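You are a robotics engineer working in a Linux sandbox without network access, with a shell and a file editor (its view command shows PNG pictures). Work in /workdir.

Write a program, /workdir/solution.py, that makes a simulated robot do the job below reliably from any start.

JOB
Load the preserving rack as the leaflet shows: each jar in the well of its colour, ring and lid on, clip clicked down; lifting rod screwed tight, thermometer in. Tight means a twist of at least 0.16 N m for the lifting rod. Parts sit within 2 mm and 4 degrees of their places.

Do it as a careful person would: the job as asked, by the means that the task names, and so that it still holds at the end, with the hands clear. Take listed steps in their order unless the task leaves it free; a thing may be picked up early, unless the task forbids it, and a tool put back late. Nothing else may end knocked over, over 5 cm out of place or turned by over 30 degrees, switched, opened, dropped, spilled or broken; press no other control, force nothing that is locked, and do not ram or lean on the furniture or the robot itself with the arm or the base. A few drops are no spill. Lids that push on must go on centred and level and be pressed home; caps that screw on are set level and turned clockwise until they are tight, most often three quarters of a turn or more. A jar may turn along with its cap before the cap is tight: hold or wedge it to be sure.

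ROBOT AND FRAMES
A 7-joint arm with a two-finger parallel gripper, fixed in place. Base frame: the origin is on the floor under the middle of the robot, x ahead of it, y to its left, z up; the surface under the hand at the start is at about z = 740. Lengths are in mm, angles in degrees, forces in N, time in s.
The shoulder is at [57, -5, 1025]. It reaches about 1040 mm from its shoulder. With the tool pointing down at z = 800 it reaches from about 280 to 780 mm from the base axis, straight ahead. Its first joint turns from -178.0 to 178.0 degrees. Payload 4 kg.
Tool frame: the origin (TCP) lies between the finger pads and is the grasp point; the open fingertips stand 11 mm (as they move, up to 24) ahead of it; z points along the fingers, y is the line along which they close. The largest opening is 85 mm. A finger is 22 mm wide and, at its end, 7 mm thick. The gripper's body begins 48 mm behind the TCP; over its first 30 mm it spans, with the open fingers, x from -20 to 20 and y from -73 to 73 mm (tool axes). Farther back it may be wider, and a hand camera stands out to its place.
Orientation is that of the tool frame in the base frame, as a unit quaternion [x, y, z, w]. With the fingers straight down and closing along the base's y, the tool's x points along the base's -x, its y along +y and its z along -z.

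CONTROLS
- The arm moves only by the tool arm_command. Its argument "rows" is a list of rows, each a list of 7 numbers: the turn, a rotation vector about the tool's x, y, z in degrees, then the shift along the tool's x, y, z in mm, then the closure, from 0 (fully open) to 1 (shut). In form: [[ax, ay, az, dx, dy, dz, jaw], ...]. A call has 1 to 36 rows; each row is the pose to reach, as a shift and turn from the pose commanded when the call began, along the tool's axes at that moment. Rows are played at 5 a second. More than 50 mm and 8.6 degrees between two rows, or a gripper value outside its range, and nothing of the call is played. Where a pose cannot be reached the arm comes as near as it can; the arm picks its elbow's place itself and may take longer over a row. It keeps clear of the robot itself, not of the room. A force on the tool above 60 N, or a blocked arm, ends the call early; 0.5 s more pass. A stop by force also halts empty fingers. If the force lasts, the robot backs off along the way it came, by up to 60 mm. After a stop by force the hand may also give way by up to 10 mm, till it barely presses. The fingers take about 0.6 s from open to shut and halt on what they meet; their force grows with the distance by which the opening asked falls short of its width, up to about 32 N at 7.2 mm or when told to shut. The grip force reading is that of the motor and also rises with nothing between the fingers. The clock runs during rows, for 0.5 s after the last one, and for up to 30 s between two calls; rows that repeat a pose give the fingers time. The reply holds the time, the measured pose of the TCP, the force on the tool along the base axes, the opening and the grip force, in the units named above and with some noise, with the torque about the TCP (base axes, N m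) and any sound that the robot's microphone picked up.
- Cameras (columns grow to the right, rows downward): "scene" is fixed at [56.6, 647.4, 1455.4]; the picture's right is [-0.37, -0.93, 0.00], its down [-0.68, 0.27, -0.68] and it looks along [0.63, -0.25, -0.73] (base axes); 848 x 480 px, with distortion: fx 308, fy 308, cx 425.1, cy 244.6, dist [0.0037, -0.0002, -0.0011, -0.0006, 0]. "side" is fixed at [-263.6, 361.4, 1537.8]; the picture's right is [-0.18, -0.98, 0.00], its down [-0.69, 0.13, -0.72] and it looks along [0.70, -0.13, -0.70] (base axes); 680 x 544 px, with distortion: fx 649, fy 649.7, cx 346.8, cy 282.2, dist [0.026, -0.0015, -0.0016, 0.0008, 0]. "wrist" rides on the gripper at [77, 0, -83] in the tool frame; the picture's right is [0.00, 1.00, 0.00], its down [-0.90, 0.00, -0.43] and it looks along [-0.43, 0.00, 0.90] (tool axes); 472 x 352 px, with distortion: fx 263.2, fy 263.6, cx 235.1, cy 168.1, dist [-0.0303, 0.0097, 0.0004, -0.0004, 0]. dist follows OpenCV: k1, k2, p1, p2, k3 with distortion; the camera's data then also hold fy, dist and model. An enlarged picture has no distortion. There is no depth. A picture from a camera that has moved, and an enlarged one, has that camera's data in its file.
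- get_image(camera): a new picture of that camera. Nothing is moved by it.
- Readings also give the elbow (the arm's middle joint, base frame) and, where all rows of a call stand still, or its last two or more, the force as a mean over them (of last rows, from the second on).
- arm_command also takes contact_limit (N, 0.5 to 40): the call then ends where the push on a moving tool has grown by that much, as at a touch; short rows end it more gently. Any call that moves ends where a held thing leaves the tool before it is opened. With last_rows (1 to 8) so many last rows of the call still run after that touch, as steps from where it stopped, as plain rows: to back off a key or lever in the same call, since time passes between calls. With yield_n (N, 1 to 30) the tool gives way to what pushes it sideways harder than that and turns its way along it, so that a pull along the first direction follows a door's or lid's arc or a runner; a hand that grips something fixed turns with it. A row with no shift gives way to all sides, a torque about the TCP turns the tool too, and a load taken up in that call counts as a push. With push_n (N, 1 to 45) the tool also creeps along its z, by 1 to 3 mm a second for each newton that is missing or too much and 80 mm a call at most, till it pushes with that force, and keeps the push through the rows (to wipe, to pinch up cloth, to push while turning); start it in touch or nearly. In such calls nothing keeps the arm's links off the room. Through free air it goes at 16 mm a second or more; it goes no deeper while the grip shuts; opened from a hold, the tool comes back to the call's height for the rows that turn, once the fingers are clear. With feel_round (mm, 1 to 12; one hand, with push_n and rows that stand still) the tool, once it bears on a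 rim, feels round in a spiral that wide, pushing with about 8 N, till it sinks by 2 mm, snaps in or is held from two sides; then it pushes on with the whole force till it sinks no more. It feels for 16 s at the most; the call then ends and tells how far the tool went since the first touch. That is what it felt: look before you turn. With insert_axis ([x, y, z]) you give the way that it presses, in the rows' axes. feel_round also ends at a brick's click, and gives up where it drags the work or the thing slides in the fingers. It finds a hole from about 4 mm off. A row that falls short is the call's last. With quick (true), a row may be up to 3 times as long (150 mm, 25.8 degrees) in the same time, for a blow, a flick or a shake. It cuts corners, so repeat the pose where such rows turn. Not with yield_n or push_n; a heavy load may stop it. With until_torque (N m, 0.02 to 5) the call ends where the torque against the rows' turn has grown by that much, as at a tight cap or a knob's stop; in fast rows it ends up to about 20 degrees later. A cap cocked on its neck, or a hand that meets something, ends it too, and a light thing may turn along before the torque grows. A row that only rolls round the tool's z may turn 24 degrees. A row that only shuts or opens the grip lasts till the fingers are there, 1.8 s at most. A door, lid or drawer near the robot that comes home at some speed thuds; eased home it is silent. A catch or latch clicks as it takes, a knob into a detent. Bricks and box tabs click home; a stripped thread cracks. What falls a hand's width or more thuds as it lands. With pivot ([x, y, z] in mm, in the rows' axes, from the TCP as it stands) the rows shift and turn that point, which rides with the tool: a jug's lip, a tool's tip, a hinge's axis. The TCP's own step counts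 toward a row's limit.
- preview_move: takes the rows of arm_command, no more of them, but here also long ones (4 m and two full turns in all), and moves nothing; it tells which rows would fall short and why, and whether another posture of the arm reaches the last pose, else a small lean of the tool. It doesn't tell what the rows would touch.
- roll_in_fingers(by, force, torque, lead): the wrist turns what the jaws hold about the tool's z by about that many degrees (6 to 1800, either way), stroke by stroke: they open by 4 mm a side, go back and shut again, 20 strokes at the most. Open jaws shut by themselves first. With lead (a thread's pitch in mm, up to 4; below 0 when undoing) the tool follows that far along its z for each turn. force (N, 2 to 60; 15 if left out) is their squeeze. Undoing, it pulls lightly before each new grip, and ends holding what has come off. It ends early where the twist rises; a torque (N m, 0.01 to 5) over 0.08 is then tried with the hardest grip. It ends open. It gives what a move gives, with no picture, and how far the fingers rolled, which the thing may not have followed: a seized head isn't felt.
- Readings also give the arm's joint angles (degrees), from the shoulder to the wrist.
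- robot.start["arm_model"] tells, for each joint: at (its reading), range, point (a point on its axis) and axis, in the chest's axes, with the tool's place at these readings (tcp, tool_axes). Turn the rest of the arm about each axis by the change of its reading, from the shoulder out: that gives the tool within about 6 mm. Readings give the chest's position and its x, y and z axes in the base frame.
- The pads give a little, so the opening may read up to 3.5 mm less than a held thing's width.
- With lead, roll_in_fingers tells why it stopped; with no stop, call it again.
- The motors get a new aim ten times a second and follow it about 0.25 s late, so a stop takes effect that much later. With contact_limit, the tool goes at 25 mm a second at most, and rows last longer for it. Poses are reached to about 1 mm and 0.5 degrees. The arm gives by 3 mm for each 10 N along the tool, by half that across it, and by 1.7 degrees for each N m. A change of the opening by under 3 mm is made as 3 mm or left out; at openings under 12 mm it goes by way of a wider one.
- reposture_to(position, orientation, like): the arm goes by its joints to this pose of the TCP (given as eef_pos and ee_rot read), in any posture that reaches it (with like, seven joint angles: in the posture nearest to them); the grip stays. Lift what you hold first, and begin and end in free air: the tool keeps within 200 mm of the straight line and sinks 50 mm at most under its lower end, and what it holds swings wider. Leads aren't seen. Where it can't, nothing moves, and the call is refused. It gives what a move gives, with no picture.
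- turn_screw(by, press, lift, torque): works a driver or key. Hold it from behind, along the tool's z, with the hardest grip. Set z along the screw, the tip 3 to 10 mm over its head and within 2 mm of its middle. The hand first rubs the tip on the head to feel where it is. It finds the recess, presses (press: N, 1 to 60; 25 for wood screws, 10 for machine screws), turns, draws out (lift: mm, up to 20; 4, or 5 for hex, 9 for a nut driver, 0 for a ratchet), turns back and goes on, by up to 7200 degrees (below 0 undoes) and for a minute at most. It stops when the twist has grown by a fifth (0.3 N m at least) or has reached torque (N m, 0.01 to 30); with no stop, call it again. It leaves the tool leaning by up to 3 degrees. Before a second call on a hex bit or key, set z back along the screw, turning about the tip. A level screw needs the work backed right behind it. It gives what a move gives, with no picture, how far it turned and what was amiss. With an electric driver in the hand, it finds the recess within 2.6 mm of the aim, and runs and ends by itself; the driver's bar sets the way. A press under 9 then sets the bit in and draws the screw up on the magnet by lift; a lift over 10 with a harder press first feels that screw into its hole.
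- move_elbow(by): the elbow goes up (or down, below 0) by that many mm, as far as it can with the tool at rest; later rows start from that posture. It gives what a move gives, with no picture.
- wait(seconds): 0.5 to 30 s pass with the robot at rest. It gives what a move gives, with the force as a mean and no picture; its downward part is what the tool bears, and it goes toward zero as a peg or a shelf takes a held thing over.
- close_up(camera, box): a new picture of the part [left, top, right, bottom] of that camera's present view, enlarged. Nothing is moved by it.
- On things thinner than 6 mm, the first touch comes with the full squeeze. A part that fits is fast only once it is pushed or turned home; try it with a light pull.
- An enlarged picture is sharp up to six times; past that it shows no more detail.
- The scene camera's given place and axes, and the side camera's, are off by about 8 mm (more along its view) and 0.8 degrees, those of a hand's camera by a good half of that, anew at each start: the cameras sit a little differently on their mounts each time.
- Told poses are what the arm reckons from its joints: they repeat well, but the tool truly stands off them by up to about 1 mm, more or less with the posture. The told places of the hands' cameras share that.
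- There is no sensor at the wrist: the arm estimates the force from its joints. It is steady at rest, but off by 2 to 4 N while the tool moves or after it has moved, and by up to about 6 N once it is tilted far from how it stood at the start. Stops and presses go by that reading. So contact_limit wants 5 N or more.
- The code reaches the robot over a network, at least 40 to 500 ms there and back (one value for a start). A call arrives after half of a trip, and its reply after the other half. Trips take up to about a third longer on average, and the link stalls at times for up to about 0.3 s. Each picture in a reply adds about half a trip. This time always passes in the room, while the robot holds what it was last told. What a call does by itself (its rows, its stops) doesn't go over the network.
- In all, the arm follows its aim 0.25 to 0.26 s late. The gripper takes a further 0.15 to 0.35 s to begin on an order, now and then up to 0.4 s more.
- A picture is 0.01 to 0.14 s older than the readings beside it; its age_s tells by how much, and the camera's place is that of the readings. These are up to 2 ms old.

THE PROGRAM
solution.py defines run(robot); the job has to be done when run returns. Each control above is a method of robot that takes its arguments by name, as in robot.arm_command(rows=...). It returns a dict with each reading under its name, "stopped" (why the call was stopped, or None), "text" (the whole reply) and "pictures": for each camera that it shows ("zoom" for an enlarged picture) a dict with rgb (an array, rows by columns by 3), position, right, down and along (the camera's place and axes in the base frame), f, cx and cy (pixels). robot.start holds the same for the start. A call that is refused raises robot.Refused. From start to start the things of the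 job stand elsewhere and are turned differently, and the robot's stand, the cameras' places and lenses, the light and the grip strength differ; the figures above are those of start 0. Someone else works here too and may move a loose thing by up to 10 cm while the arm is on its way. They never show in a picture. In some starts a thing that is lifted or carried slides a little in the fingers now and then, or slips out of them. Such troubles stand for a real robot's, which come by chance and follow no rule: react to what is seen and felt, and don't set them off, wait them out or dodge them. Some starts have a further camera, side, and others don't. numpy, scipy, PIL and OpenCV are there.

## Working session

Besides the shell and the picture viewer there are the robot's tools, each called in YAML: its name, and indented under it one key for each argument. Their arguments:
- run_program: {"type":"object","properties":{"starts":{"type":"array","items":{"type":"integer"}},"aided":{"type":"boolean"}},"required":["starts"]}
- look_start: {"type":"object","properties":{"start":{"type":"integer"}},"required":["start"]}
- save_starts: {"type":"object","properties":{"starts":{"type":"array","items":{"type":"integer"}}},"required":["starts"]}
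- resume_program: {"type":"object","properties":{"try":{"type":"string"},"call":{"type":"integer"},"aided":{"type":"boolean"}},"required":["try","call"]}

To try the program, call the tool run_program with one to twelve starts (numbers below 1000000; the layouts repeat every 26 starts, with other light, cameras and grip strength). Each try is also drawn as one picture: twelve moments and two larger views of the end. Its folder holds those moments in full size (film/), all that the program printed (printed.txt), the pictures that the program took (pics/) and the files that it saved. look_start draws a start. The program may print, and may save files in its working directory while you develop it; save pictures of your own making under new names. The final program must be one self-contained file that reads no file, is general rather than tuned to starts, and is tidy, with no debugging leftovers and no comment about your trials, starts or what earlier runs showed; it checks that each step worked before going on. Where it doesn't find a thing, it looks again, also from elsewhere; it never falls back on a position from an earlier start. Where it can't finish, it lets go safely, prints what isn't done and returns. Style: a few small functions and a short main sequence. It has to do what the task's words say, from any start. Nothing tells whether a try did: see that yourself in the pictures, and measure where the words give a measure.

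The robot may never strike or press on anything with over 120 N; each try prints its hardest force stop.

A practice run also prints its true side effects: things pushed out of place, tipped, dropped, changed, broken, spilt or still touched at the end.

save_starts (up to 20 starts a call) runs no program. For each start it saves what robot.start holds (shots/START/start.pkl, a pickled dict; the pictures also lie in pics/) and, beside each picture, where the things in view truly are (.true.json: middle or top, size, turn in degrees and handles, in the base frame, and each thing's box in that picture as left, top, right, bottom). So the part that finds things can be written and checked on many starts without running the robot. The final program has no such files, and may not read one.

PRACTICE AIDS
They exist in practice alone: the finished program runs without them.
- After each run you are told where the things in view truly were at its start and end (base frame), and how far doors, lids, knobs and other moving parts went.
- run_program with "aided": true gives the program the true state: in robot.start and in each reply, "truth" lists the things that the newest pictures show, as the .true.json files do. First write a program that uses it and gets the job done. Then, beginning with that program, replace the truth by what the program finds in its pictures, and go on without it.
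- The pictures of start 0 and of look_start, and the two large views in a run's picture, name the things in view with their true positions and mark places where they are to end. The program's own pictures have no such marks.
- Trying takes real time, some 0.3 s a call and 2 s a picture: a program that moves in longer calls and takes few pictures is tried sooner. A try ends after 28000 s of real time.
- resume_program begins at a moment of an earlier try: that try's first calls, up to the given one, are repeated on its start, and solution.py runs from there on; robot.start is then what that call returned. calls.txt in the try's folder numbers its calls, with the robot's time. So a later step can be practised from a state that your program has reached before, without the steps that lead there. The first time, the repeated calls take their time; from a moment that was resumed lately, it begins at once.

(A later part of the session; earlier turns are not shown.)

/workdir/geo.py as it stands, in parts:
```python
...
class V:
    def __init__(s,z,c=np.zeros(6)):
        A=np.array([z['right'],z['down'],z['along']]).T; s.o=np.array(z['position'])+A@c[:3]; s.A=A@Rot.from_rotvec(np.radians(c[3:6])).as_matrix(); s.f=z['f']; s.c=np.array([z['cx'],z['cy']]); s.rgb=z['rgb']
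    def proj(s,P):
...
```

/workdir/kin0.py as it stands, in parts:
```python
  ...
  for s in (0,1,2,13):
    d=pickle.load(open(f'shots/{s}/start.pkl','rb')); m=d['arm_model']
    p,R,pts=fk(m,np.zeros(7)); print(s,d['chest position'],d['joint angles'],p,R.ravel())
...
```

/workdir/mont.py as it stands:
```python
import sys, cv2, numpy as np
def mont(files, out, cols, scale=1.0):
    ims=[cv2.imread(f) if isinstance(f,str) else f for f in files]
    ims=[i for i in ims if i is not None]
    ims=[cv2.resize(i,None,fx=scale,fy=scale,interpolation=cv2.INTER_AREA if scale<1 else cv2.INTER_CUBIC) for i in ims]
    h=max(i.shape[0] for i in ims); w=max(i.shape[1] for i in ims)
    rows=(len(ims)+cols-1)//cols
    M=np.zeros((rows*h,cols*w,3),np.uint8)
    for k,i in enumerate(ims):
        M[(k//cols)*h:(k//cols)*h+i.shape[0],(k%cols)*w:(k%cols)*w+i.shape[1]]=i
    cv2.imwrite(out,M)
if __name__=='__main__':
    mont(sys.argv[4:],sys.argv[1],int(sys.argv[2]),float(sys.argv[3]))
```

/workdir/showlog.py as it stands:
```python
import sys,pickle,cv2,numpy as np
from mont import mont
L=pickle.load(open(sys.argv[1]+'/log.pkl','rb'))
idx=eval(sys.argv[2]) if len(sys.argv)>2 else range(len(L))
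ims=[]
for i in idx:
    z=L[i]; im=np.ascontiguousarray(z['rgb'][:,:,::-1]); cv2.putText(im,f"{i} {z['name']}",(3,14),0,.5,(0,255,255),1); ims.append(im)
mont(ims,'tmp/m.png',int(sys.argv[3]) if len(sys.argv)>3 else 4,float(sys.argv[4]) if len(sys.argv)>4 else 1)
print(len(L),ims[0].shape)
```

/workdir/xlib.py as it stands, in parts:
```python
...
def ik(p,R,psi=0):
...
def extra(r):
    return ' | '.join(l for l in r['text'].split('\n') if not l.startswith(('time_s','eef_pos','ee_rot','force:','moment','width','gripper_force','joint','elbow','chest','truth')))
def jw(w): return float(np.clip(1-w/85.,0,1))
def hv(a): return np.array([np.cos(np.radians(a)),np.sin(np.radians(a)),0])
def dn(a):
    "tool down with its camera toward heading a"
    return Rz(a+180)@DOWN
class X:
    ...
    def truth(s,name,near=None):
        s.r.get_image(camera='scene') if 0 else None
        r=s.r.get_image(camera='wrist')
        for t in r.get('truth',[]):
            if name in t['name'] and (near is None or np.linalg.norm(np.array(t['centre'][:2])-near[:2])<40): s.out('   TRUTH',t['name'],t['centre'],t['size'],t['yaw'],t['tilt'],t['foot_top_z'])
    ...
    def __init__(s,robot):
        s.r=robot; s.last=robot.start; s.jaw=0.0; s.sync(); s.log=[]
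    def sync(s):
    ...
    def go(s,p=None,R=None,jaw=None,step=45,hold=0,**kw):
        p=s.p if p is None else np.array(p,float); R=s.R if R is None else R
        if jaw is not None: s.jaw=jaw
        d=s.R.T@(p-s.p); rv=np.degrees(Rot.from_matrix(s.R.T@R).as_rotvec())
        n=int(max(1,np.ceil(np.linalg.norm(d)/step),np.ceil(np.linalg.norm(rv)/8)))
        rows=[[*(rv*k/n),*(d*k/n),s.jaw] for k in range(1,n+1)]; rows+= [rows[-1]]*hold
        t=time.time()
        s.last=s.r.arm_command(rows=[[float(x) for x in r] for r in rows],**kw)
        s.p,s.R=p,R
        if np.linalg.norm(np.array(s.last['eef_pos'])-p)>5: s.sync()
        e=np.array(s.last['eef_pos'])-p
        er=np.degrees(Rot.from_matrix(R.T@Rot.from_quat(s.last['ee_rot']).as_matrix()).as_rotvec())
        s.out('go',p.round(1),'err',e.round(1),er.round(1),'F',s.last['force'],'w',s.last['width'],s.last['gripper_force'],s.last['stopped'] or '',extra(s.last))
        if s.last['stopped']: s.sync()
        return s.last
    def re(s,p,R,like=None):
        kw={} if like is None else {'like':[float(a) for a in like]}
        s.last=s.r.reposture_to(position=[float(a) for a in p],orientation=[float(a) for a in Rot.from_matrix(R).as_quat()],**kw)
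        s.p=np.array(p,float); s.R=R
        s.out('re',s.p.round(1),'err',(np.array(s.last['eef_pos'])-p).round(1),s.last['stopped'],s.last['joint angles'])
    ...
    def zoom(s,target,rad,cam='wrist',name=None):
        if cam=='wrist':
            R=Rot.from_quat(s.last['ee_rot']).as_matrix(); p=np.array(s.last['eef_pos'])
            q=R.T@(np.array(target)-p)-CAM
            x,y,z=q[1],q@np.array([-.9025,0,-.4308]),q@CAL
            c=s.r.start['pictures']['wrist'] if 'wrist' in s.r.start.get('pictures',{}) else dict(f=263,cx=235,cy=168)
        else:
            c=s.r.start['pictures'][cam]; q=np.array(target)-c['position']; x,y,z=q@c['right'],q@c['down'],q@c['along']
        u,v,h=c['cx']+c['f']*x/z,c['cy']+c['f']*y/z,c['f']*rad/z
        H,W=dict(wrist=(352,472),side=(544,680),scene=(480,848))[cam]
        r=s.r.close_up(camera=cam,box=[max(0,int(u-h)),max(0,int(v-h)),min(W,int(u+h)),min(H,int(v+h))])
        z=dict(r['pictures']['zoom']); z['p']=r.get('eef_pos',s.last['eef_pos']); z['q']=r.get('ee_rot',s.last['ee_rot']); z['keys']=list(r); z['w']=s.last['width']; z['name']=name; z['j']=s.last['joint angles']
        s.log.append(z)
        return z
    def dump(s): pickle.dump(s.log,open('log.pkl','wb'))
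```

View /workdir/tmp/m.png

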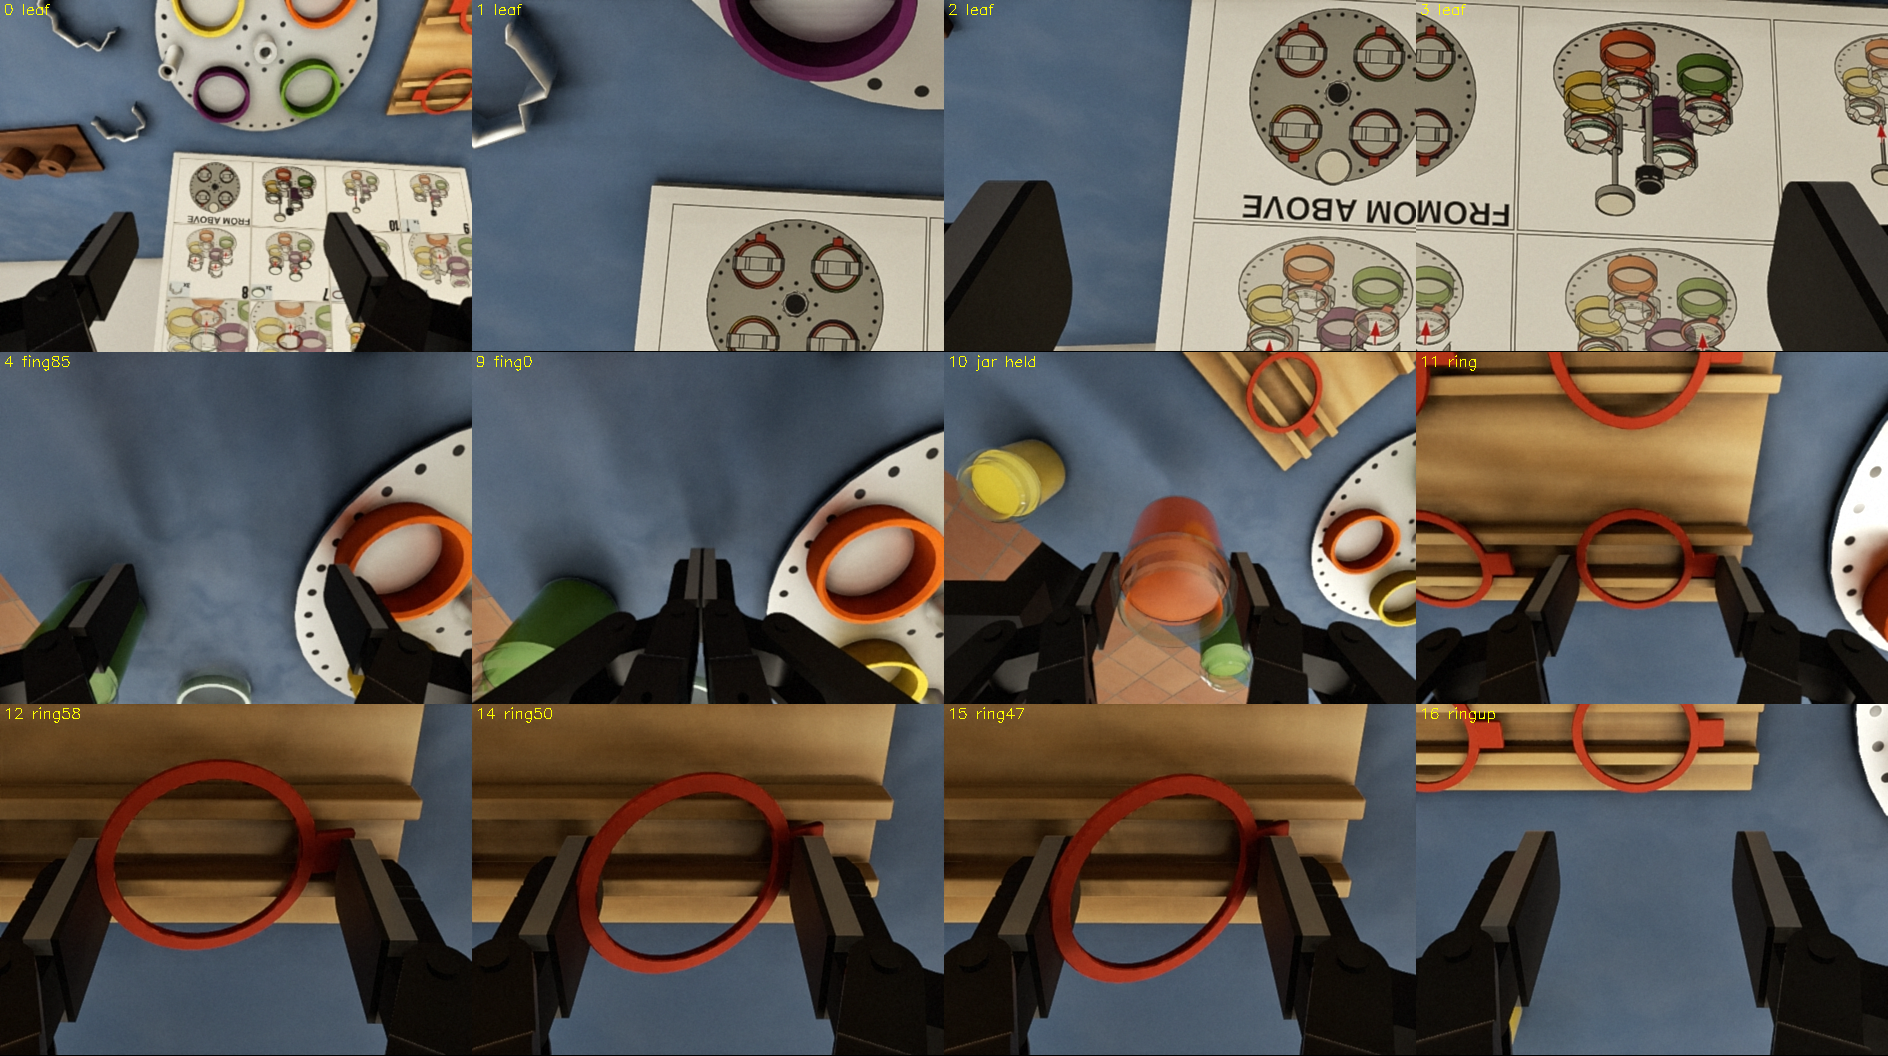

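```bash
cd /workdir; sed -n 44,56p runs/007_start0/calls.txt | cut -c1-150; python3 - <<'E'
s=open('xlib.py').read()
s=s.replace("s.last['stopped'] or '',extra(s.last))","(s.last['stopped'] or '')[:75],extra(s.last))")
s=s.replace("'chest','truth'","'chest','truth','mean force','stopped'")
s=s.replace("""            c=s.r.start['pictures'][cam]; q=""","""            if cam not in s.cams: s.cams[cam]=s.r.get_image(camera=cam)['pictures'][cam]
            c=s.cams[cam]; q=""").replace("s.log=[]","s.log=[]; s.cams=dict(robot.start.get('pictures',{})); s.jaw=jw(s.last['width'])")
open('xlib.py','w').write(s)
E
cat xlib.py > solution.py; cat >> solution.py <<'E'
def run(robot):
    x=X(robot)
    try: main(x,robot)
    finally: x.dump()
def main(x,robot):
    R=dn(90); p=[347,367,900]; x.re(p,R,ik(p,R)); x.go([347,367,797]); x.go(jaw=jw(46),hold=4); x.go([347,367,880])
    W=np.array([580-66.5,321,0])
    x.go(W+[0,0,880]); x.go(W+[0,0,825]); x.go(W+[0,0,795],contact_limit=8)
    x.go(jaw=jw(68),hold=4); x.go(W+[0,0,900]); x.truth('orange')
    W=np.array([514,320.5,0])
    c=np.array([427,440,0])-5*hv(-45)
    x.go(c+[0,0,900],dn(135),jaw=jw(66)); x.go(c+[0,0,772],hold=1)
    for w in (55,51.5):
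        x.go(jaw=jw(w),hold=4); x.zoom(c+[0,0,756],45,name='ring%d'%w)
    x.go(c+[0,0,860]); x.zoom(c+[0,0,844],45,name='ringup'); x.zoom(c+[0,0,844],45,'side',name='ringup'); x.truth('ring',c)
    x.go(W+[0,0,860],dn(-45)); x.go(W+[0,0,832],hold=1); x.zoom(W+[0,0,815],45,name='ringover'); x.truth('ring',W)
    x.go(W+[0,0,812],contact_limit=5); x.zoom(W+[0,0,805],45,name='ringon');  x.zoom(W+[0,0,805],45,'side',name='ringon'); x.truth('ring',W)
    x.go(jaw=jw(66),hold=4); x.go(W+[0,0,880]); x.zoom(W+[0,0,805],45,name='ringon'); x.truth('ring',W)
    c=np.array([491,163,0])
    x.go(c+[0,0,880],dn(0),jaw=jw(70)); x.go(c+[0,0,763],hold=1); x.go(jaw=jw(46),hold=4); x.go(c+[0,0,860]); x.zoom(c+[0,0,843],45,name='lid'); x.zoom(c+[0,0,843],45,'side',name='lid')
    x.go(W+[0,0,860],dn(-45)); x.go(W+[0,0,840]); x.go(W+[0,0,815],contact_limit=8); x.truth('lid',W)
    x.go(jaw=jw(68),hold=4); x.go(W+[0,0,880]); x.zoom(W+[0,0,805],45,name='lidon'); x.zoom(W+[0,0,805],45,'side',name='lidon'); x.truth('lid',W); x.truth('ring',W)
E
```

```text
44 63.3 s arm_command
45 65.0 s arm_command
46 67.0 s arm_command
47 68.8 s wait
48 70.8 s arm_command
49 72.0 s arm_command
50 72.1 s get_image
51 74.0 s arm_command
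52 75.4 s arm_command
53 75.5 s get_image
54 77.9 s arm_command
55 78.0 s close_up
56 79.9 s arm_command
```

run_program:
  starts: [0]
  aided: true

```text
start 0: the program ran to its end; ended at 56 s after 48 calls; force stops 0; side effects: none; picture: runs/008_start0/film.png
truly, at the start (base frame, mm): preserving rack middle [580.0, 321.0, 766.0], turned -135.0 degrees; green baby food jar middle [394.0, 202.0, 772.0], turned -27.0 degrees; rubber sealing ring middle [360.0, 507.0, 756.0], turned 45.0 degrees; glass jar lid middle [801.0, -76.0, 746.0], turned -119.0 degrees; orange baby food jar middle [347.0, 367.0, 772.0], turned -107.0 degrees; rubber sealing ring middle [427.0, 440.0, 756.0], turned 45.0 degrees; glass jar lid middle [491.0, 163.0, 746.0], turned 41.0 degrees; yellow baby food jar middle [224.0, 386.0, 772.0], turned -76.0 degrees; rubber sealing ring middle [421.0, 568.0, 756.0], turned 45.0 degrees; glass jar lid middle [600.0, 61.0, 746.0], turned 22.0 degrees; purple baby food jar middle [235.0, 531.0, 772.0], turned 174.0 degrees; rubber sealing ring middle [488.0, 501.0, 756.0], turned 45.0 degrees; glass jar lid middle [691.0, -48.0, 746.0], turned -134.0 degrees; preserving thermometer middle [995.0, 109.0, 752.0], turned 42.0 degrees; spring clip middle [864.0, 33.0, 748.0], turned -69.0 degrees; spring clip middle [675.0, 171.0, 748.0], turned 86.0 degrees
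truly, at the end (base frame, mm): preserving rack middle [580.0, 321.0, 766.0], turned -135.0 degrees; green baby food jar middle [394.0, 202.0, 772.0], turned -27.0 degrees; rubber sealing ring middle [360.0, 507.0, 756.0], turned 45.0 degrees; glass jar lid middle [801.0, -76.0, 746.0], turned -119.0 degrees; orange baby food jar middle [514.0, 322.0, 779.0], turned -107.0 degrees; rubber sealing ring middle [429.0, 442.0, 756.0], turned 45.0 degrees; glass jar lid middle [514.0, 321.0, 810.0], turned -4.0 degrees; yellow baby food jar middle [224.0, 386.0, 772.0], turned -76.0 degrees; rubber sealing ring middle [421.0, 568.0, 756.0], turned 45.0 degrees; glass jar lid middle [600.0, 61.0, 746.0], turned 22.0 degrees; purple baby food jar middle [235.0, 531.0, 772.0], turned 174.0 degrees; rubber sealing ring middle [488.0, 501.0, 756.0], turned 45.0 degrees; glass jar lid middle [691.0, -48.0, 746.0], turned -134.0 degrees; preserving thermometer middle [995.0, 109.0, 752.0], turned 42.0 degrees; spring clip middle [864.0, 33.0, 748.0], turned -69.0 degrees; spring clip middle [675.0, 171.0, 748.0], turned 86.0 degrees
```

```bash
cd /workdir; d=$(ls -d runs/* | tail -1); tail -n +9 $d/log.txt | cut -c1-220; python3 showlog.py $d "range(len(L))" 4 0.85; tail -3 $d/calls.txt
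```

```text
go [513.5 321.  900. ] err [-0.8 -0.8  0.4] [0. 0. 0.] F [-1.2, -1.4, -0.9] w 68.4 0.1  
   TRUTH orange baby food jar [514.0, 321.0, 779.0] [54.0, 54.0, 64.0] -107.0 0 [747.0, 811.0]
go [423.5 443.5 900. ] err [-0.7 -0.3 -0.3] [-0.  -0.4 -0.1] F [1.2, 0.9, -1.3] w 65.2 0.0  
go [423.5 443.5 772. ] err [-0.8 -0.8 -0.7] [ 0.  -0.3  0. ] F [0.0, 1.0, 0.7] w 65.2 0.0  
go [423.5 443.5 772. ] err [-0.7 -0.9 -0.7] [ 0.  -0.3  0. ] F [-0.2, 0.7, 0.9] w 55.2 0.0  
go [423.5 443.5 772. ] err [-0.7 -0.9 -0.7] [ 0.  -0.3  0. ] F [0.0, 0.8, 0.7] w 51.6 0.1  
go [423.5 443.5 860. ] err [-1.  -0.9 -1. ] [-0.1 -0.3  0. ] F [-1.0, 0.5, -0.4] w 51.2 0.0  
   TRUTH rubber sealing ring [429.0, 442.0, 756.0] [53.0, 63.0, 2.0] 45.0 0 [755.0, 757.0]
go [514.  320.5 860. ] err [-0.2 -0.2  0.1] [ 0.1  0.1 -0.3] F [0.0, 1.8, 1.2] w 51.2 0.0  
go [514.  320.5 832. ] err [-1.2 -0.8  0. ] [ 0.1  0.1 -0.3] F [0.1, 1.6, -0.3] w 51.2 0.1  
go [514.  320.5 812. ] err [-0.9 -0.4 11.4] [0.3 0.  0.2] F [0.5, 0.3, 1.0] w 51.2 0.1 stopped in row 1: the force on the tool changed by as much as was asked; th 
go [513.1 320.1 823.4] err [0.  0.1 0. ] [0. 0. 0.] F [0.6, 0.7, 0.1] w 66.4 0.1  
go [514.  320.5 880. ] err [-0.2 -0.3  0.4] [0. 0. 0.] F [-0.8, 0.7, -0.8] w 66.4 0.1  
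go [491. 163. 880.] err [ 0.6 -0.6  0.4] [ 0.1  0.1 -0.5] F [-1.6, 0.7, -0.7] w 70.4 0.0  
go [491. 163. 763.] err [ 0.1 -0.5 -0.3] [-0.1  0.  -0.2] F [-1.0, -0.4, -0.2] w 70.4 0.1  
go [491. 163. 763.] err [ 0.2 -0.6  0.9] [ 0.   0.1 -0.2] F [-1.3, -0.7, 3.5] w 53.6 31.1  
go [491. 163. 860.] err [ 0.2 -0.3  0.8] [-0.1  0.1 -0.3] F [0.1, 0.2, -1.1] w 53.6 31.2  
go [514.  320.5 860. ] err [0.3 0.7 0.1] [-0.4  0.  -0.3] F [0.9, -0.8, 0.4] w 53.6 31.1  
go [514.  320.5 840. ] err [ 0.3 -0.5  0.2] [-0.1  0.  -0.3] F [-0.7, 1.2, 0.2] w 53.6 31.3  
go [514.  320.5 815. ] err [ 0.4  0.5 13.5] [-0.1  0.  -0.4] F [0.5, 0.8, 0.2] w 53.6 31.2 stopped in row 1: the force on the tool changed by as much as was asked; th 
   TRUTH glass jar lid [514.0, 321.0, 811.0] [54.0, 54.0, 12.0] -4.0 0 [804.0, 817.0]
go [514.4 321.  828.5] err [0.1 0.  0. ] [0. 0. 0.] F [0.5, 1.0, -0.2] w 68.8 0.1  
go [514.  320.5 880. ] err [-0.5 -0.9  0.2] [0. 0. 0.] F [-0.3, 0.1, 0.0] w 68.8 0.0  
   TRUTH glass jar lid [514.0, 321.0, 810.0] [54.0, 54.0, 12.0] -4.0 0 [804.0, 816.0]
12 (351, 472, 3)
46 55.7 s close_up
47 55.9 s get_image
48 56.1 s get_image
```

View /workdir/tmp/m.png

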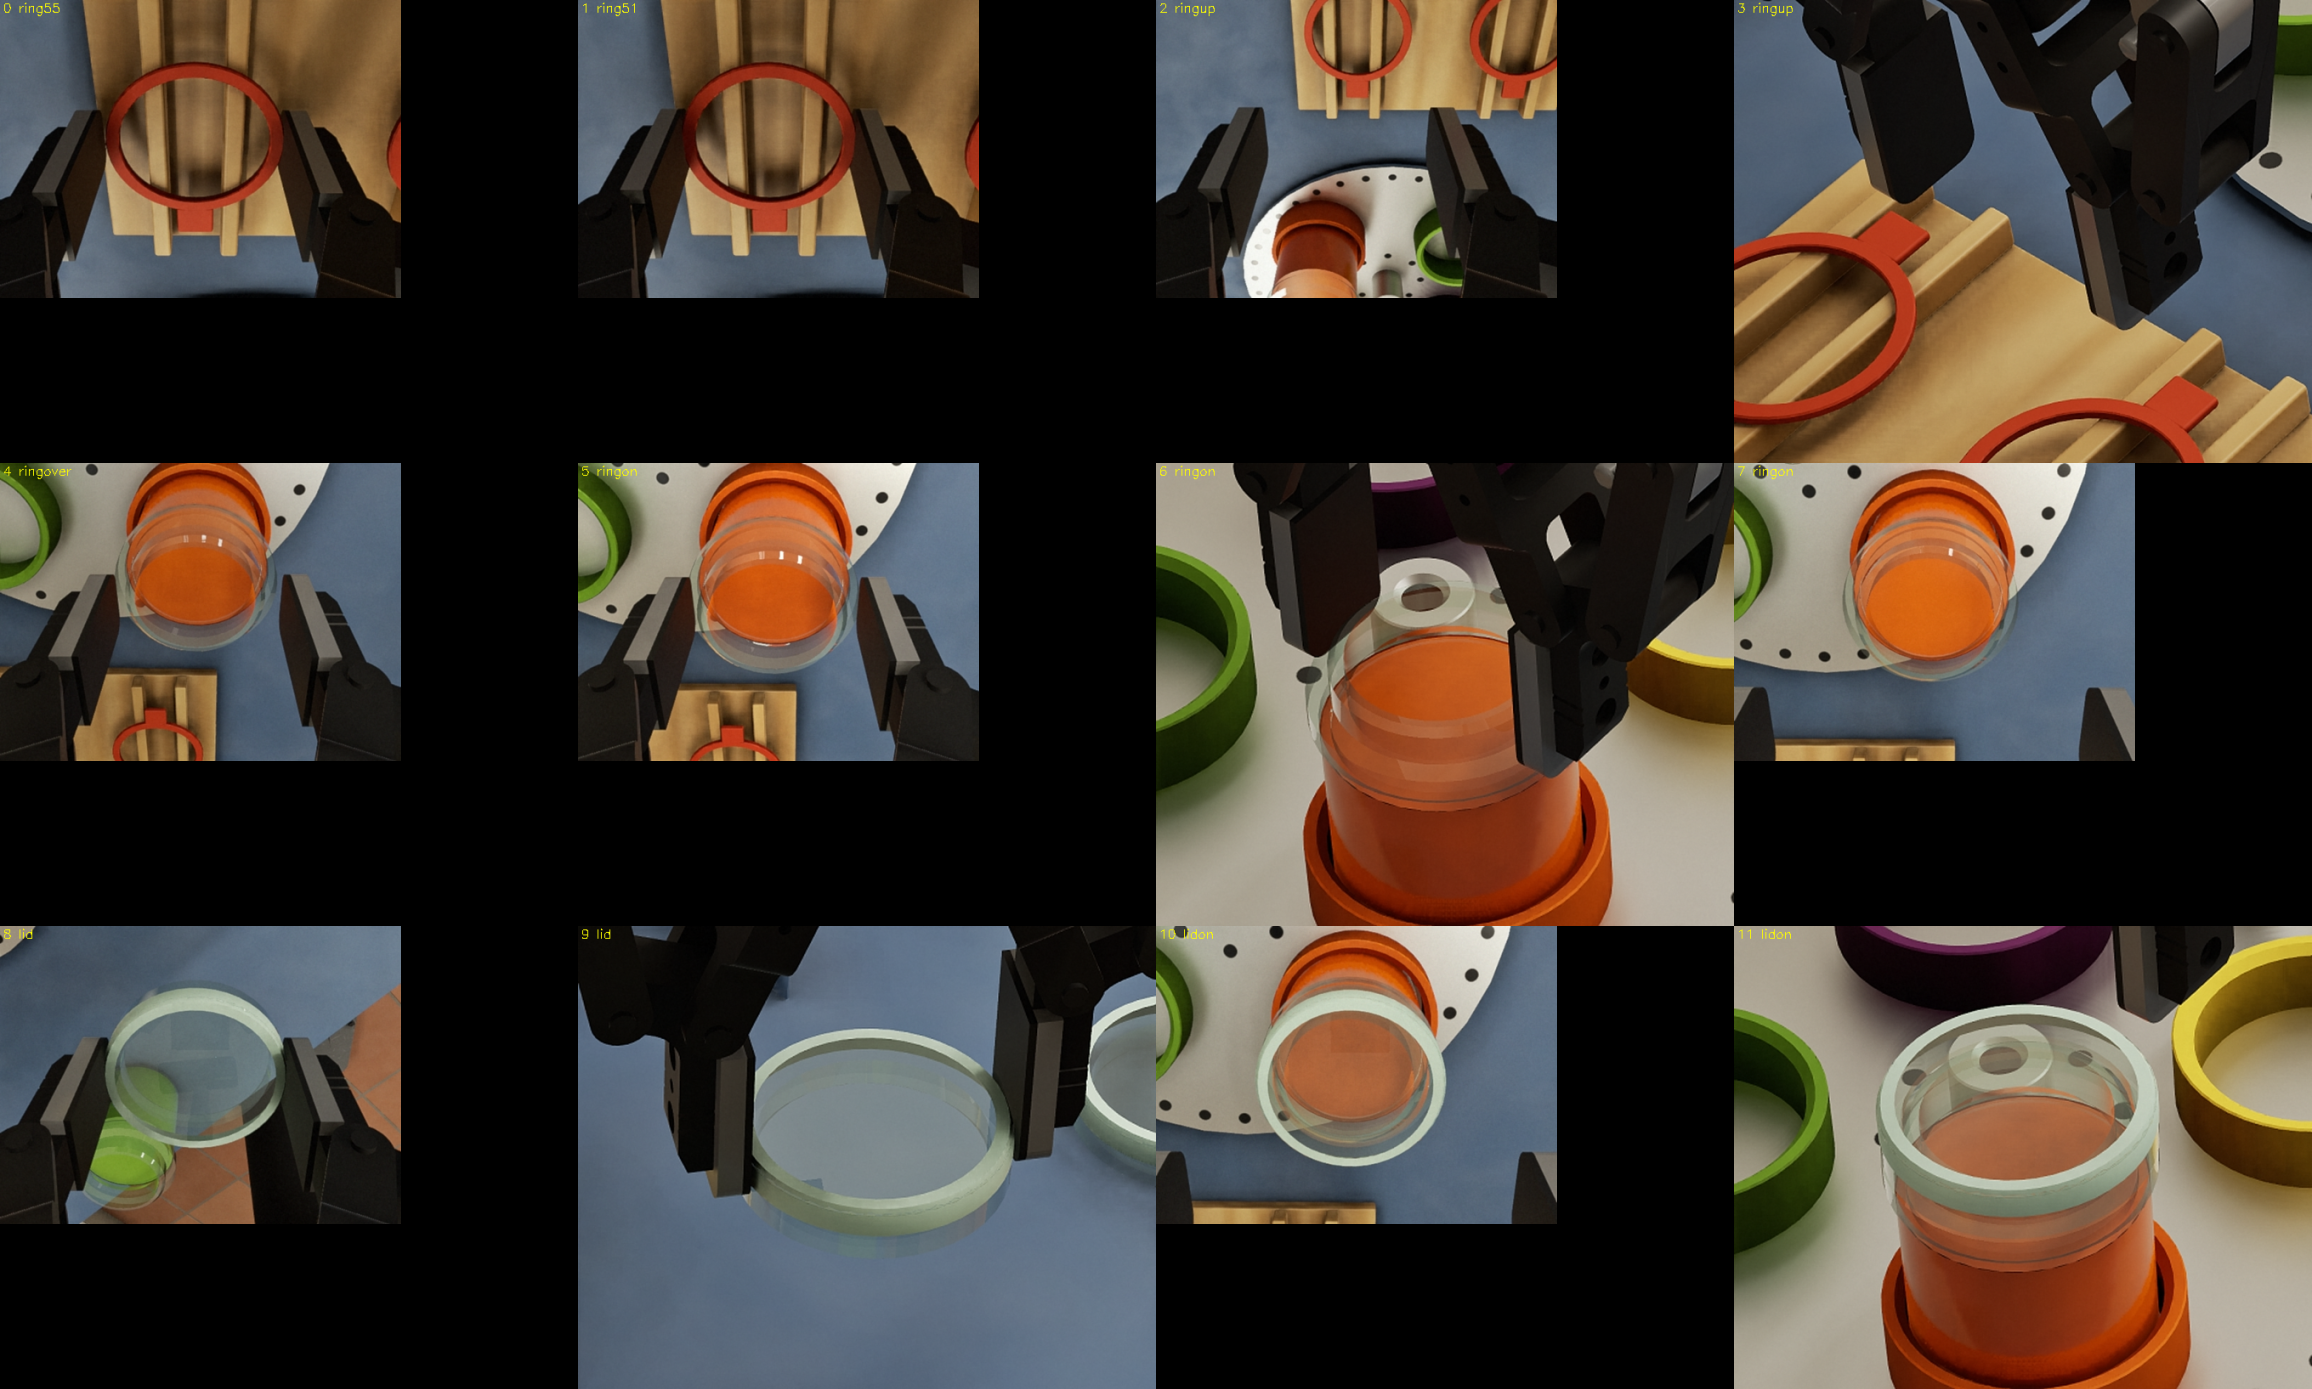

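```bash
cd /workdir; sed -n 1,12p runs/008_start0/calls.txt | tr '\n' ';'; cat > mont.py <<'E'
import sys, cv2, numpy as np
def mont(files, out, cols, scale=1.0, cell=None):
    ims=[cv2.imread(f) if isinstance(f,str) else f for f in files]
    ims=[i for i in ims if i is not None]
    def rs(i):
        s=scale if cell is None else min(cell[0]/i.shape[1],cell[1]/i.shape[0])
        return cv2.resize(i,None,fx=s,fy=s,interpolation=cv2.INTER_AREA if s<1 else cv2.INTER_CUBIC)
    ims=[rs(i) for i in ims]
    h=max(i.shape[0] for i in ims); w=max(i.shape[1] for i in ims)
    rows=(len(ims)+cols-1)//cols
    M=np.zeros((rows*h,cols*w,3),np.uint8)
    for k,i in enumerate(ims):
        M[(k//cols)*h:(k//cols)*h+i.shape[0],(k%cols)*w:(k%cols)*w+i.shape[1]]=i
    cv2.imwrite(out,M)
if __name__=='__main__':
    mont(sys.argv[4:],sys.argv[1],int(sys.argv[2]),float(sys.argv[3]))
E
sed -i 's/float(sys.argv\[4\]) if len(sys.argv)>4 else 1)/cell=np.array([472,352])*(float(sys.argv[4]) if len(sys.argv)>4 else 1))/' showlog.py
cat xlib.py > solution.py; cat >> solution.py <<'E'
def run(robot):
    x=X(robot)
    try: main(x,robot)
    finally: x.dump()
def main(x,robot):
    W=np.array([514,320.7,0])
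    c=np.array([421,568,0])-5*hv(-45)+10*hv(-45)+26.5*hv(-45)+2.5*hv(-45)
    x.go(c+[0,0,900],dn(135),jaw=jw(19)); x.go(c+[0,0,790]); x.go(c+[0,0,770],contact_limit=5); z=x.last['eef_pos'][2]; x.go(c+[0,0,z+.3]); x.go(jaw=jw(5),hold=4); x.zoom(c+20*hv(135)+[0,0,756],45,name='tab')
    x.go(c+[0,0,z+60]); x.zoom(c+20*hv(135)+[0,0,816],45,name='tab'); x.zoom(c+20*hv(135)+[0,0,816],45,'side',name='tab'); x.truth('ring',c+30*hv(135)); x.go(c+[0,0,z+1]); x.go(jaw=jw(19),hold=3); x.go(c+[0,0,860])
    c=np.array([427,440,0])-5*hv(-45)
    x.go(c+[0,0,860],dn(135),jaw=jw(64))
    for w in (49,46,43):
        x.go(c+[0,0,770],hold=1)
        x.go(jaw=jw(w),hold=4); x.go(c+[0,0,830]); x.zoom(c+[0,0,816],45,name='ringup%d'%w); x.truth('ring',c)
        if w==43: break
        x.go(c+[0,0,770],hold=1);x.go(jaw=jw(64),hold=4)
    x.go(c+[0,0,860]); x.go(W+[0,0,860],dn(-45)); x.go(W+[0,0,827],hold=1); x.zoom(W+[0,0,815],45,name='ringover'); x.zoom(W+[0,0,805],45,'side',name='ringon'); x.truth('ring',W)
    x.go(jaw=jw(55),hold=4); x.zoom(W+[0,0,805],45,name='ringon'); x.truth('ring',W)
    x.go(jaw=jw(66),hold=4); x.go(W+[0,0,880]); x.zoom(W+[0,0,805],45,name='ringon'); x.zoom(W+[0,0,805],45,'side',name='ringon'); x.truth('ring',W)
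E
```

```text
1 6.3 s reposture_to;2 7.5 s arm_command;3 9.7 s arm_command;4 10.7 s arm_command;5 12.1 s arm_command;6 13.3 s arm_command;7 15.3 s arm_command;8 17.7 s arm_command;9 19.1 s arm_command;10 19.2 s get_image;11 21.0 s arm_command;12 22.4 s arm_command;
```

resume_program:
  try: "008_start0"
  call: 10
  aided: true

```text
start 0: the program ran to its end; ended at 70 s after 48 calls; force stops 0; side effects: none; picture: runs/009_start0/film.png
truly, at the start (base frame, mm): preserving rack middle [580.0, 321.0, 766.0], turned -135.0 degrees; green baby food jar middle [394.0, 202.0, 772.0], turned -27.0 degrees; rubber sealing ring middle [360.0, 507.0, 756.0], turned 45.0 degrees; glass jar lid middle [801.0, -76.0, 746.0], turned -119.0 degrees; orange baby food jar middle [347.0, 367.0, 772.0], turned -107.0 degrees; rubber sealing ring middle [427.0, 440.0, 756.0], turned 45.0 degrees; glass jar lid middle [491.0, 163.0, 746.0], turned 41.0 degrees; yellow baby food jar middle [224.0, 386.0, 772.0], turned -76.0 degrees; rubber sealing ring middle [421.0, 568.0, 756.0], turned 45.0 degrees; glass jar lid middle [600.0, 61.0, 746.0], turned 22.0 degrees; purple baby food jar middle [235.0, 531.0, 772.0], turned 174.0 degrees; rubber sealing ring middle [488.0, 501.0, 756.0], turned 45.0 degrees; glass jar lid middle [691.0, -48.0, 746.0], turned -134.0 degrees; preserving thermometer middle [995.0, 109.0, 752.0], turned 42.0 degrees; spring clip middle [864.0, 33.0, 748.0], turned -69.0 degrees; spring clip middle [675.0, 171.0, 748.0], turned 86.0 degrees
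truly, at the end (base frame, mm): preserving rack middle [580.0, 321.0, 766.0], turned -135.0 degrees; green baby food jar middle [394.0, 202.0, 772.0], turned -27.0 degrees; rubber sealing ring middle [361.0, 509.0, 756.0], turned 44.0 degrees; glass jar lid middle [801.0, -76.0, 746.0], turned -119.0 degrees; orange baby food jar middle [514.0, 321.0, 779.0], turned -106.0 degrees; rubber sealing ring middle [427.0, 438.0, 756.0], turned 45.0 degrees; glass jar lid middle [491.0, 163.0, 746.0], turned 41.0 degrees; yellow baby food jar middle [224.0, 386.0, 772.0], turned -76.0 degrees; rubber sealing ring middle [415.0, 563.0, 756.0], turned 22.0 degrees; glass jar lid middle [600.0, 61.0, 746.0], turned 22.0 degrees; purple baby food jar middle [235.0, 531.0, 772.0], turned 174.0 degrees; rubber sealing ring middle [489.0, 501.0, 756.0], turned 44.0 degrees; glass jar lid middle [691.0, -48.0, 746.0], turned -134.0 degrees; preserving thermometer middle [995.0, 109.0, 752.0], turned 42.0 degrees; spring clip middle [675.0, 171.0, 748.0], turned 86.0 degrees; spring clip middle [734.0, 65.0, 748.0], turned 154.0 degrees
```

```bash
cd /workdir; d=$(ls -d runs/* | tail -1); cut -c1-180 $d/log.txt; python3 showlog.py $d "range(len(L))" 4 0.8; tail -1 $d/calls.txt
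```

```text
go [445. 544. 900.] err [ 0.2 -0.3 -0.1] [ 0.2 -0.2 -0.1] F [1.3, 1.1, -1.7] w 19.2 0.1  
go [445. 544. 790.] err [ 0.4 -0.3 -0.1] [-0.  -0.1  0. ] F [-0.4, 1.0, 0.0] w 19.2 0.0  
go [445. 544. 770.] err [ 0.6 -0.4  9.2] [0. 0. 0.] F [-0.2, 0.6, 0.7] w 19.2 0.0 stopped in row 1: the force on the tool changed by as much as was asked; th 
go [445.  544.  779.5] err [-0.7  0.2 -0.4] [0. 0. 0.] F [0.0, 1.6, -0.7] w 19.2 0.0  
go [445.  544.  779.5] err [-0.7  0.2  0. ] [0. 0. 0.] F [-0.2, 2.0, -1.1] w 12.0 22.1  
go [445.  544.  839.2] err [-0.4  0.1 -0.3] [0. 0. 0.] F [-1.3, 1.3, 0.5] w 12.0 22.1  
   TRUTH rubber sealing ring [421.0, 568.0, 816.0] [53.0, 63.0, 2.0] 44.0 1 [814.0, 818.0]
go [445.  544.  780.2] err [ 0.2  0.7 30.1] [-0.1  0.  -0. ] F [-1.2, -0.3, 0.0] w 4.0 0.1 stopped in row 2: the held thing left the tool; the commanded pose is now t 
go [445.2 544.7 810.3] err [-0.1  0.2  0.1] [ 0.2 -0.1  0. ] F [-0.4, 0.3, -1.5] w 18.8 0.0  
go [445. 544. 860.] err [-0.1 -0.1 -0.3] [ 0.1 -0.   0. ] F [-0.7, 1.7, -1.9] w 18.8 0.0  
go [423.5 443.5 860. ] err [-0.1  0.1  0.3] [-0.3 -0.  -0.1] F [-0.1, -0.2, 1.4] w 64.4 0.1  
go [423.5 443.5 770. ] err [-0.3  0.3  0.1] [-0.3 -0.  -0.1] F [-0.5, -0.9, -0.2] w 64.4 0.0  
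go [423.5 443.5 770. ] err [-0.3  0.3  0.1] [-0.3 -0.  -0.1] F [-0.4, -0.9, 0.0] w 50.4 0.6  
go [423.5 443.5 830. ] err [-0.5  0.2  0.3] [-0.3 -0.   0. ] F [1.3, 1.5, -2.2] w 49.6 0.0  
   TRUTH rubber sealing ring [428.0, 441.0, 756.0] [53.0, 63.0, 2.0] 45.0 0 [755.0, 757.0]
go [423.5 443.5 770. ] err [0.5 0.4 7.5] [-0.6 -0.2 -0.2] F [-4.3, -3.5, 12.4] w 50.8 6.5  
go [424.  443.9 777.5] err [-0.3 -0.5  0.7] [0. 0. 0.] F [0.3, 0.0, -0.7] w 64.0 0.1  
go [423.5 443.5 770. ] err [-1.1 -0.5 -6.2] [0.5 0.3 0. ] F [-1.6, -0.2, 2.2] w 64.0 0.6  
go [422.4 443.  763.8] err [1.1 1.2 3.5] [-0.  -0.1 -0.1] F [0.2, 2.8, 5.6] w 47.2 1.7  
go [423.5 443.5 830. ] err [-0.1  0.3 -0.8] [0. 0. 0.] F [-0.6, 0.7, -1.2] w 46.8 1.2  
   TRUTH rubber sealing ring [428.0, 441.0, 794.0] [53.0, 63.0, 2.0] 45.0 11 [788.0, 800.0]
go [423.5 443.5 770. ] err [0.8 1.1 8.4] [ 0.1 -0.  -0.1] F [-2.7, -3.7, 15.4] w 47.6 3.9  
go [424.3 444.6 778.4] err [-0.4 -0.3  0.6] [0. 0. 0.] F [0.3, -1.5, 0.9] w 64.0 0.1  
go [423.5 443.5 770. ] err [ 0.6 -0.  -6.8] [-0.4  0.  -0. ] F [0.5, 1.6, 5.0] w 64.8 1.4  
go [424.1 443.5 763.2] err [-0.2  0.7  5.2] [0. 0. 0.] F [-1.5, 1.1, 10.2] w 40.8 6.5  
go [423.5 443.5 830. ] err [-0.5 -1.5 -8.1] [-0.  -0.   0.5] F [-1.1, -0.4, 0.2] w 43.2 0.0 stopped in row 2: the held thing left the tool; the commanded pose is now t 
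   TRUTH rubber sealing ring [427.0, 438.0, 756.0] [53.0, 63.0, 2.0] 45.0 0 [755.0, 757.0]
go [423.5 443.5 860. ] err [-0.1 -0.2 -0.2] [0.1 0.1 0. ] F [0.3, 1.0, -1.4] w 43.2 0.0  
go [514.  320.7 860. ] err [-0.7  0.4 -0.4] [0.  0.1 0. ] F [-0.1, 0.5, 0.7] w 43.2 0.1  
go [514.  320.7 827. ] err [0.7 0.1 3. ] [ 0.3  0.1 -0.1] F [0.7, -0.3, 5.7] w 44.0 2.1  
go [514.  320.7 827. ] err [0.7 0.  3.1] [ 0.3  0.1 -0.1] F [0.0, -0.5, -0.2] w 54.8 0.0  
go [514.  320.7 827. ] err [0.7 0.  3.1] [ 0.3  0.1 -0.1] F [0.1, -0.5, 0.1] w 65.6 0.1  
go [514.  320.7 880. ] err [-0.2  0.1  0.2] [-0.1 -0.1 -0.1] F [-0.6, 0.7, -0.2] w 65.6 0.2  
11 (351, 472, 3)
58 70.1 s get_image
```

View /workdir/tmp/m.png

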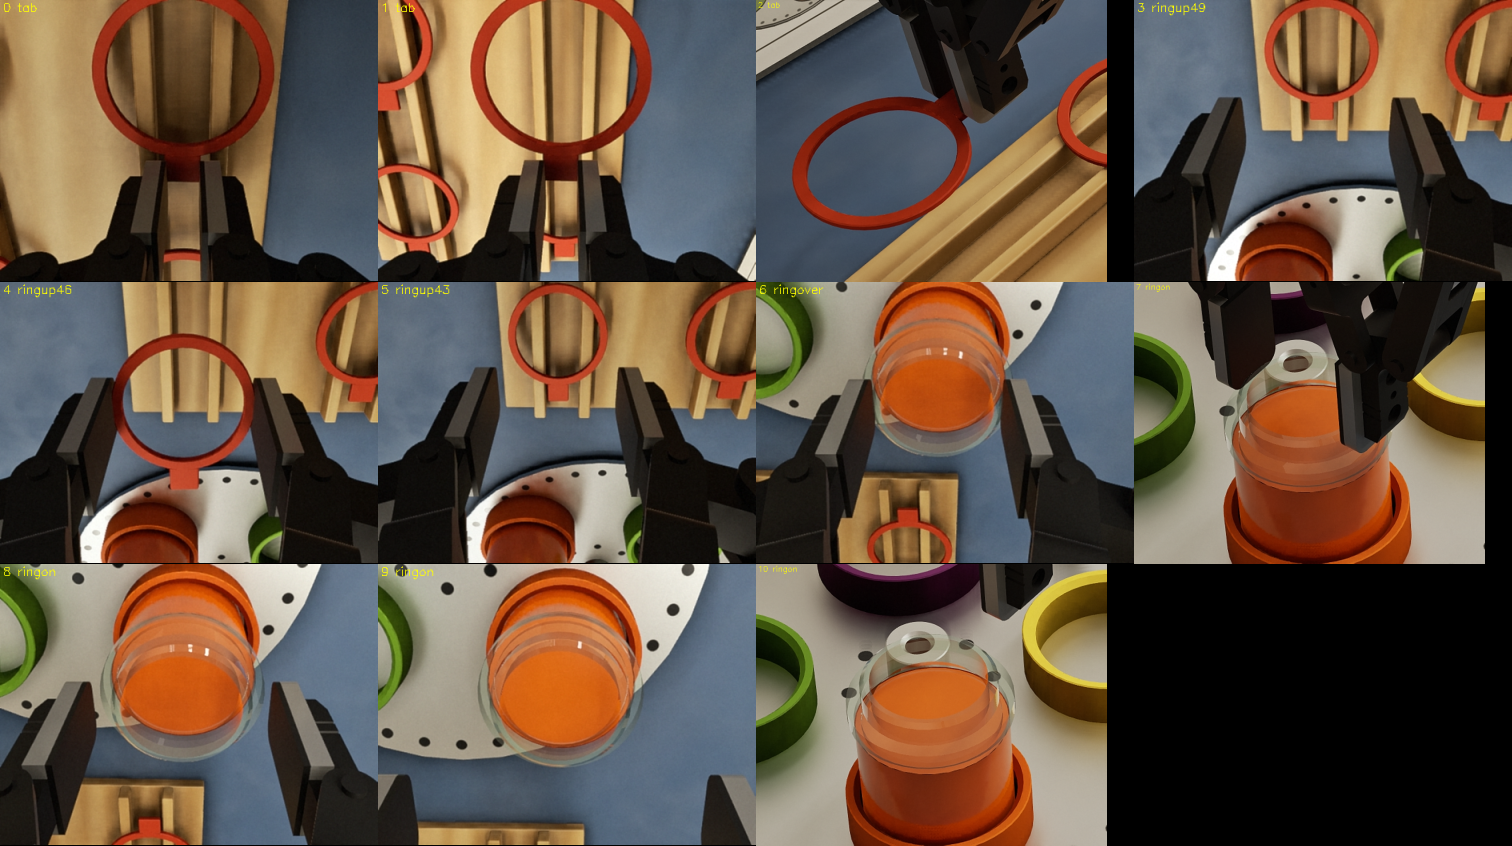

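```bash
cd /workdir; cat > lay.py <<'E'
from geo import *
from mont import mont
import glob
ims=[];info={}
for s in range(26):
    d=pickle.load(open(f'shots/{s}/start.pkl','rb'))
    T=json.load(open(f'shots/{s}/pics/000_side.true.json'))['things']
    rack=[t for t in T if 'rack' in t['name']][0]; ring=[t for t in T if t['name'].startswith('rubber')]
    c=np.array(rack['centre'],float); a=ring[0]['yaw']
    z=d['pictures']['side']; z2=d['pictures']['scene']
    X,Y=np.meshgrid(np.arange(620,-620,-2.5),np.arange(420,-300,-2.5)); P=np.array([c[0],c[1],748])+X[...,None]*hv(a+90)+Y[...,None]*hv(a)
    out=None
    for z in (d['pictures']['scene'],d['pictures']['side']):
        q=(P-z['position'])@np.array([z['right'],z['down'],z['along']]).T; u=q[...,:2]/q[...,2:]; r2=(u**2).sum(-1,keepdims=True); u=u*(1+z['dist'][0]*r2+z['dist'][1]*r2*r2); uv=(u*z['f']+[z['cx'],z['cy']]).astype(np.float32)
        im=cv2.remap(np.ascontiguousarray(z['rgb'][:,:,::-1]),uv[...,0],uv[...,1],cv2.INTER_LINEAR)
        out=im if out is None else np.where(im.sum(2,keepdims=True)>0,im,out)
    r=np.hypot(P[...,0]-60,P[...,1]); out=np.ascontiguousarray(out); out[abs(r-720)<1.5]=(0,255,255); out[abs(r-900)<1.5]=(0,0,255);out[abs(r-300)<1.5]=(0,255,0)
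    cv2.putText(out,str(s),(3,18),0,.7,(0,255,255),2); ims.append(out)
    print(s,'rack r %.0f az %.0f'%(np.hypot(c[0]-60,c[1]),np.degrees(np.arctan2(c[1],c[0]-60))),'yaw',rack['yaw'],'board',a,'far',sorted([(int(np.hypot(t['centre'][0]-60,t['centre'][1])),t['name'].split()[-1]) for t in T])[-2:],'near',min(int(np.hypot(t['centre'][0]-60,t['centre'][1])) for t in T),[ (t['name'][-5:],t['tilt'],t['centre'][2]) for t in T if (t['name'].split()[-1],t['tilt'],t['centre'][2]) not in (('jar',0,772),('lid',0,746),('ring',0,756),('rack',0,766),('clip',90,748),('thermometer',80,752))])
mont(ims[:12],'tmp/m.png',3); mont(ims[12:],'tmp/m2.png',3)
E
python3 lay.py
```

```text
0 rack r 611 az 32 yaw -135.0 board 45.0 far [(804, 'clip'), (941, 'thermometer')] near 390 []
1 rack r 525 az 8 yaw 178.0 board 12.0 far [(698, 'ring'), (713, 'lid')] near 343 []
2 rack r 496 az 32 yaw -46.0 board 27.0 far [(721, 'thermometer'), (868, 'clip')] near 324 []
3 rack r 595 az 25 yaw -45.0 board 44.0 far [(753, 'clip'), (769, 'lid')] near 384 []
4 rack r 531 az 28 yaw -45.0 board 44.0 far [(688, 'clip'), (718, 'clip')] near 341 []
5 rack r 519 az 33 yaw -45.0 board 53.0 far [(831, 'clip'), (867, 'thermometer')] near 355 []
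6 rack r 628 az 30 yaw -45.0 board 39.0 far [(771, 'clip'), (856, 'thermometer')] near 439 []
7 rack r 454 az 1 yaw -178.0 board 1.0 far [(658, 'ring'), (703, 'thermometer')] near 290 []
8 rack r 564 az 35 yaw -46.0 board 47.0 far [(739, 'clip'), (840, 'thermometer')] near 386 []
9 rack r 452 az -16 yaw -91.0 board 5.0 far [(646, 'clip'), (801, 'lid')] near 269 []
10 rack r 440 az 0 yaw -90.0 board -9.0 far [(630, 'ring'), (728, 'jar')] near 322 []
11 rack r 467 az 37 yaw -45.0 board 41.0 far [(720, 'lid'), (891, 'thermometer')] near 354 []
12 rack r 422 az 27 yaw 46.0 board 44.0 far [(678, 'lid'), (867, 'thermometer')] near 385 []
13 rack r 499 az 12 yaw 2.0 board 9.0 far [(680, 'ring'), (722, 'ring')] near 299 []
14 rack r 561 az 39 yaw -45.0 board 47.0 far [(786, 'clip'), (884, 'thermometer')] near 392 [('meter', 76, 755.0)]
15 rack r 403 az 46 yaw -40.0 board 51.0 far [(706, 'ring'), (733, 'ring')] near 403 []
16 rack r 580 az 29 yaw -45.0 board 35.0 far [(797, 'lid'), (874, 'thermometer')] near 388 [('meter', 75, 756.0)]
17 rack r 487 az -20 yaw -89.0 board 1.0 far [(732, 'lid'), (873, 'thermometer')] near 280 []
18 rack r 547 az 22 yaw -50.0 board 44.0 far [(757, 'lid'), (823, 'clip')] near 340 []
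19 rack r 462 az 30 yaw -91.0 board 0.0 far [(715, 'ring'), (766, 'jar')] near 243 []
20 rack r 485 az -26 yaw -90.0 board 0.0 far [(774, 'lid'), (827, 'clip')] near 287 []
21 rack r 488 az 13 yaw -83.0 board 4.0 far [(691, 'jar'), (705, 'ring')] near 268 []
22 rack r 483 az -24 yaw -90.0 board 5.0 far [(640, 'lid'), (774, 'lid')] near 263 [(' clip', 0, 759.0)]
23 rack r 511 az 34 yaw -46.0 board 32.0 far [(668, 'ring'), (823, 'thermometer')] near 351 []
24 rack r 558 az 36 yaw 55.0 board 45.0 far [(673, 'ring'), (845, 'clip')] near 338 []
25 rack r 469 az -19 yaw -91.0 board -15.0 far [(655, 'lid'), (684, 'clip')] near 274 []
```

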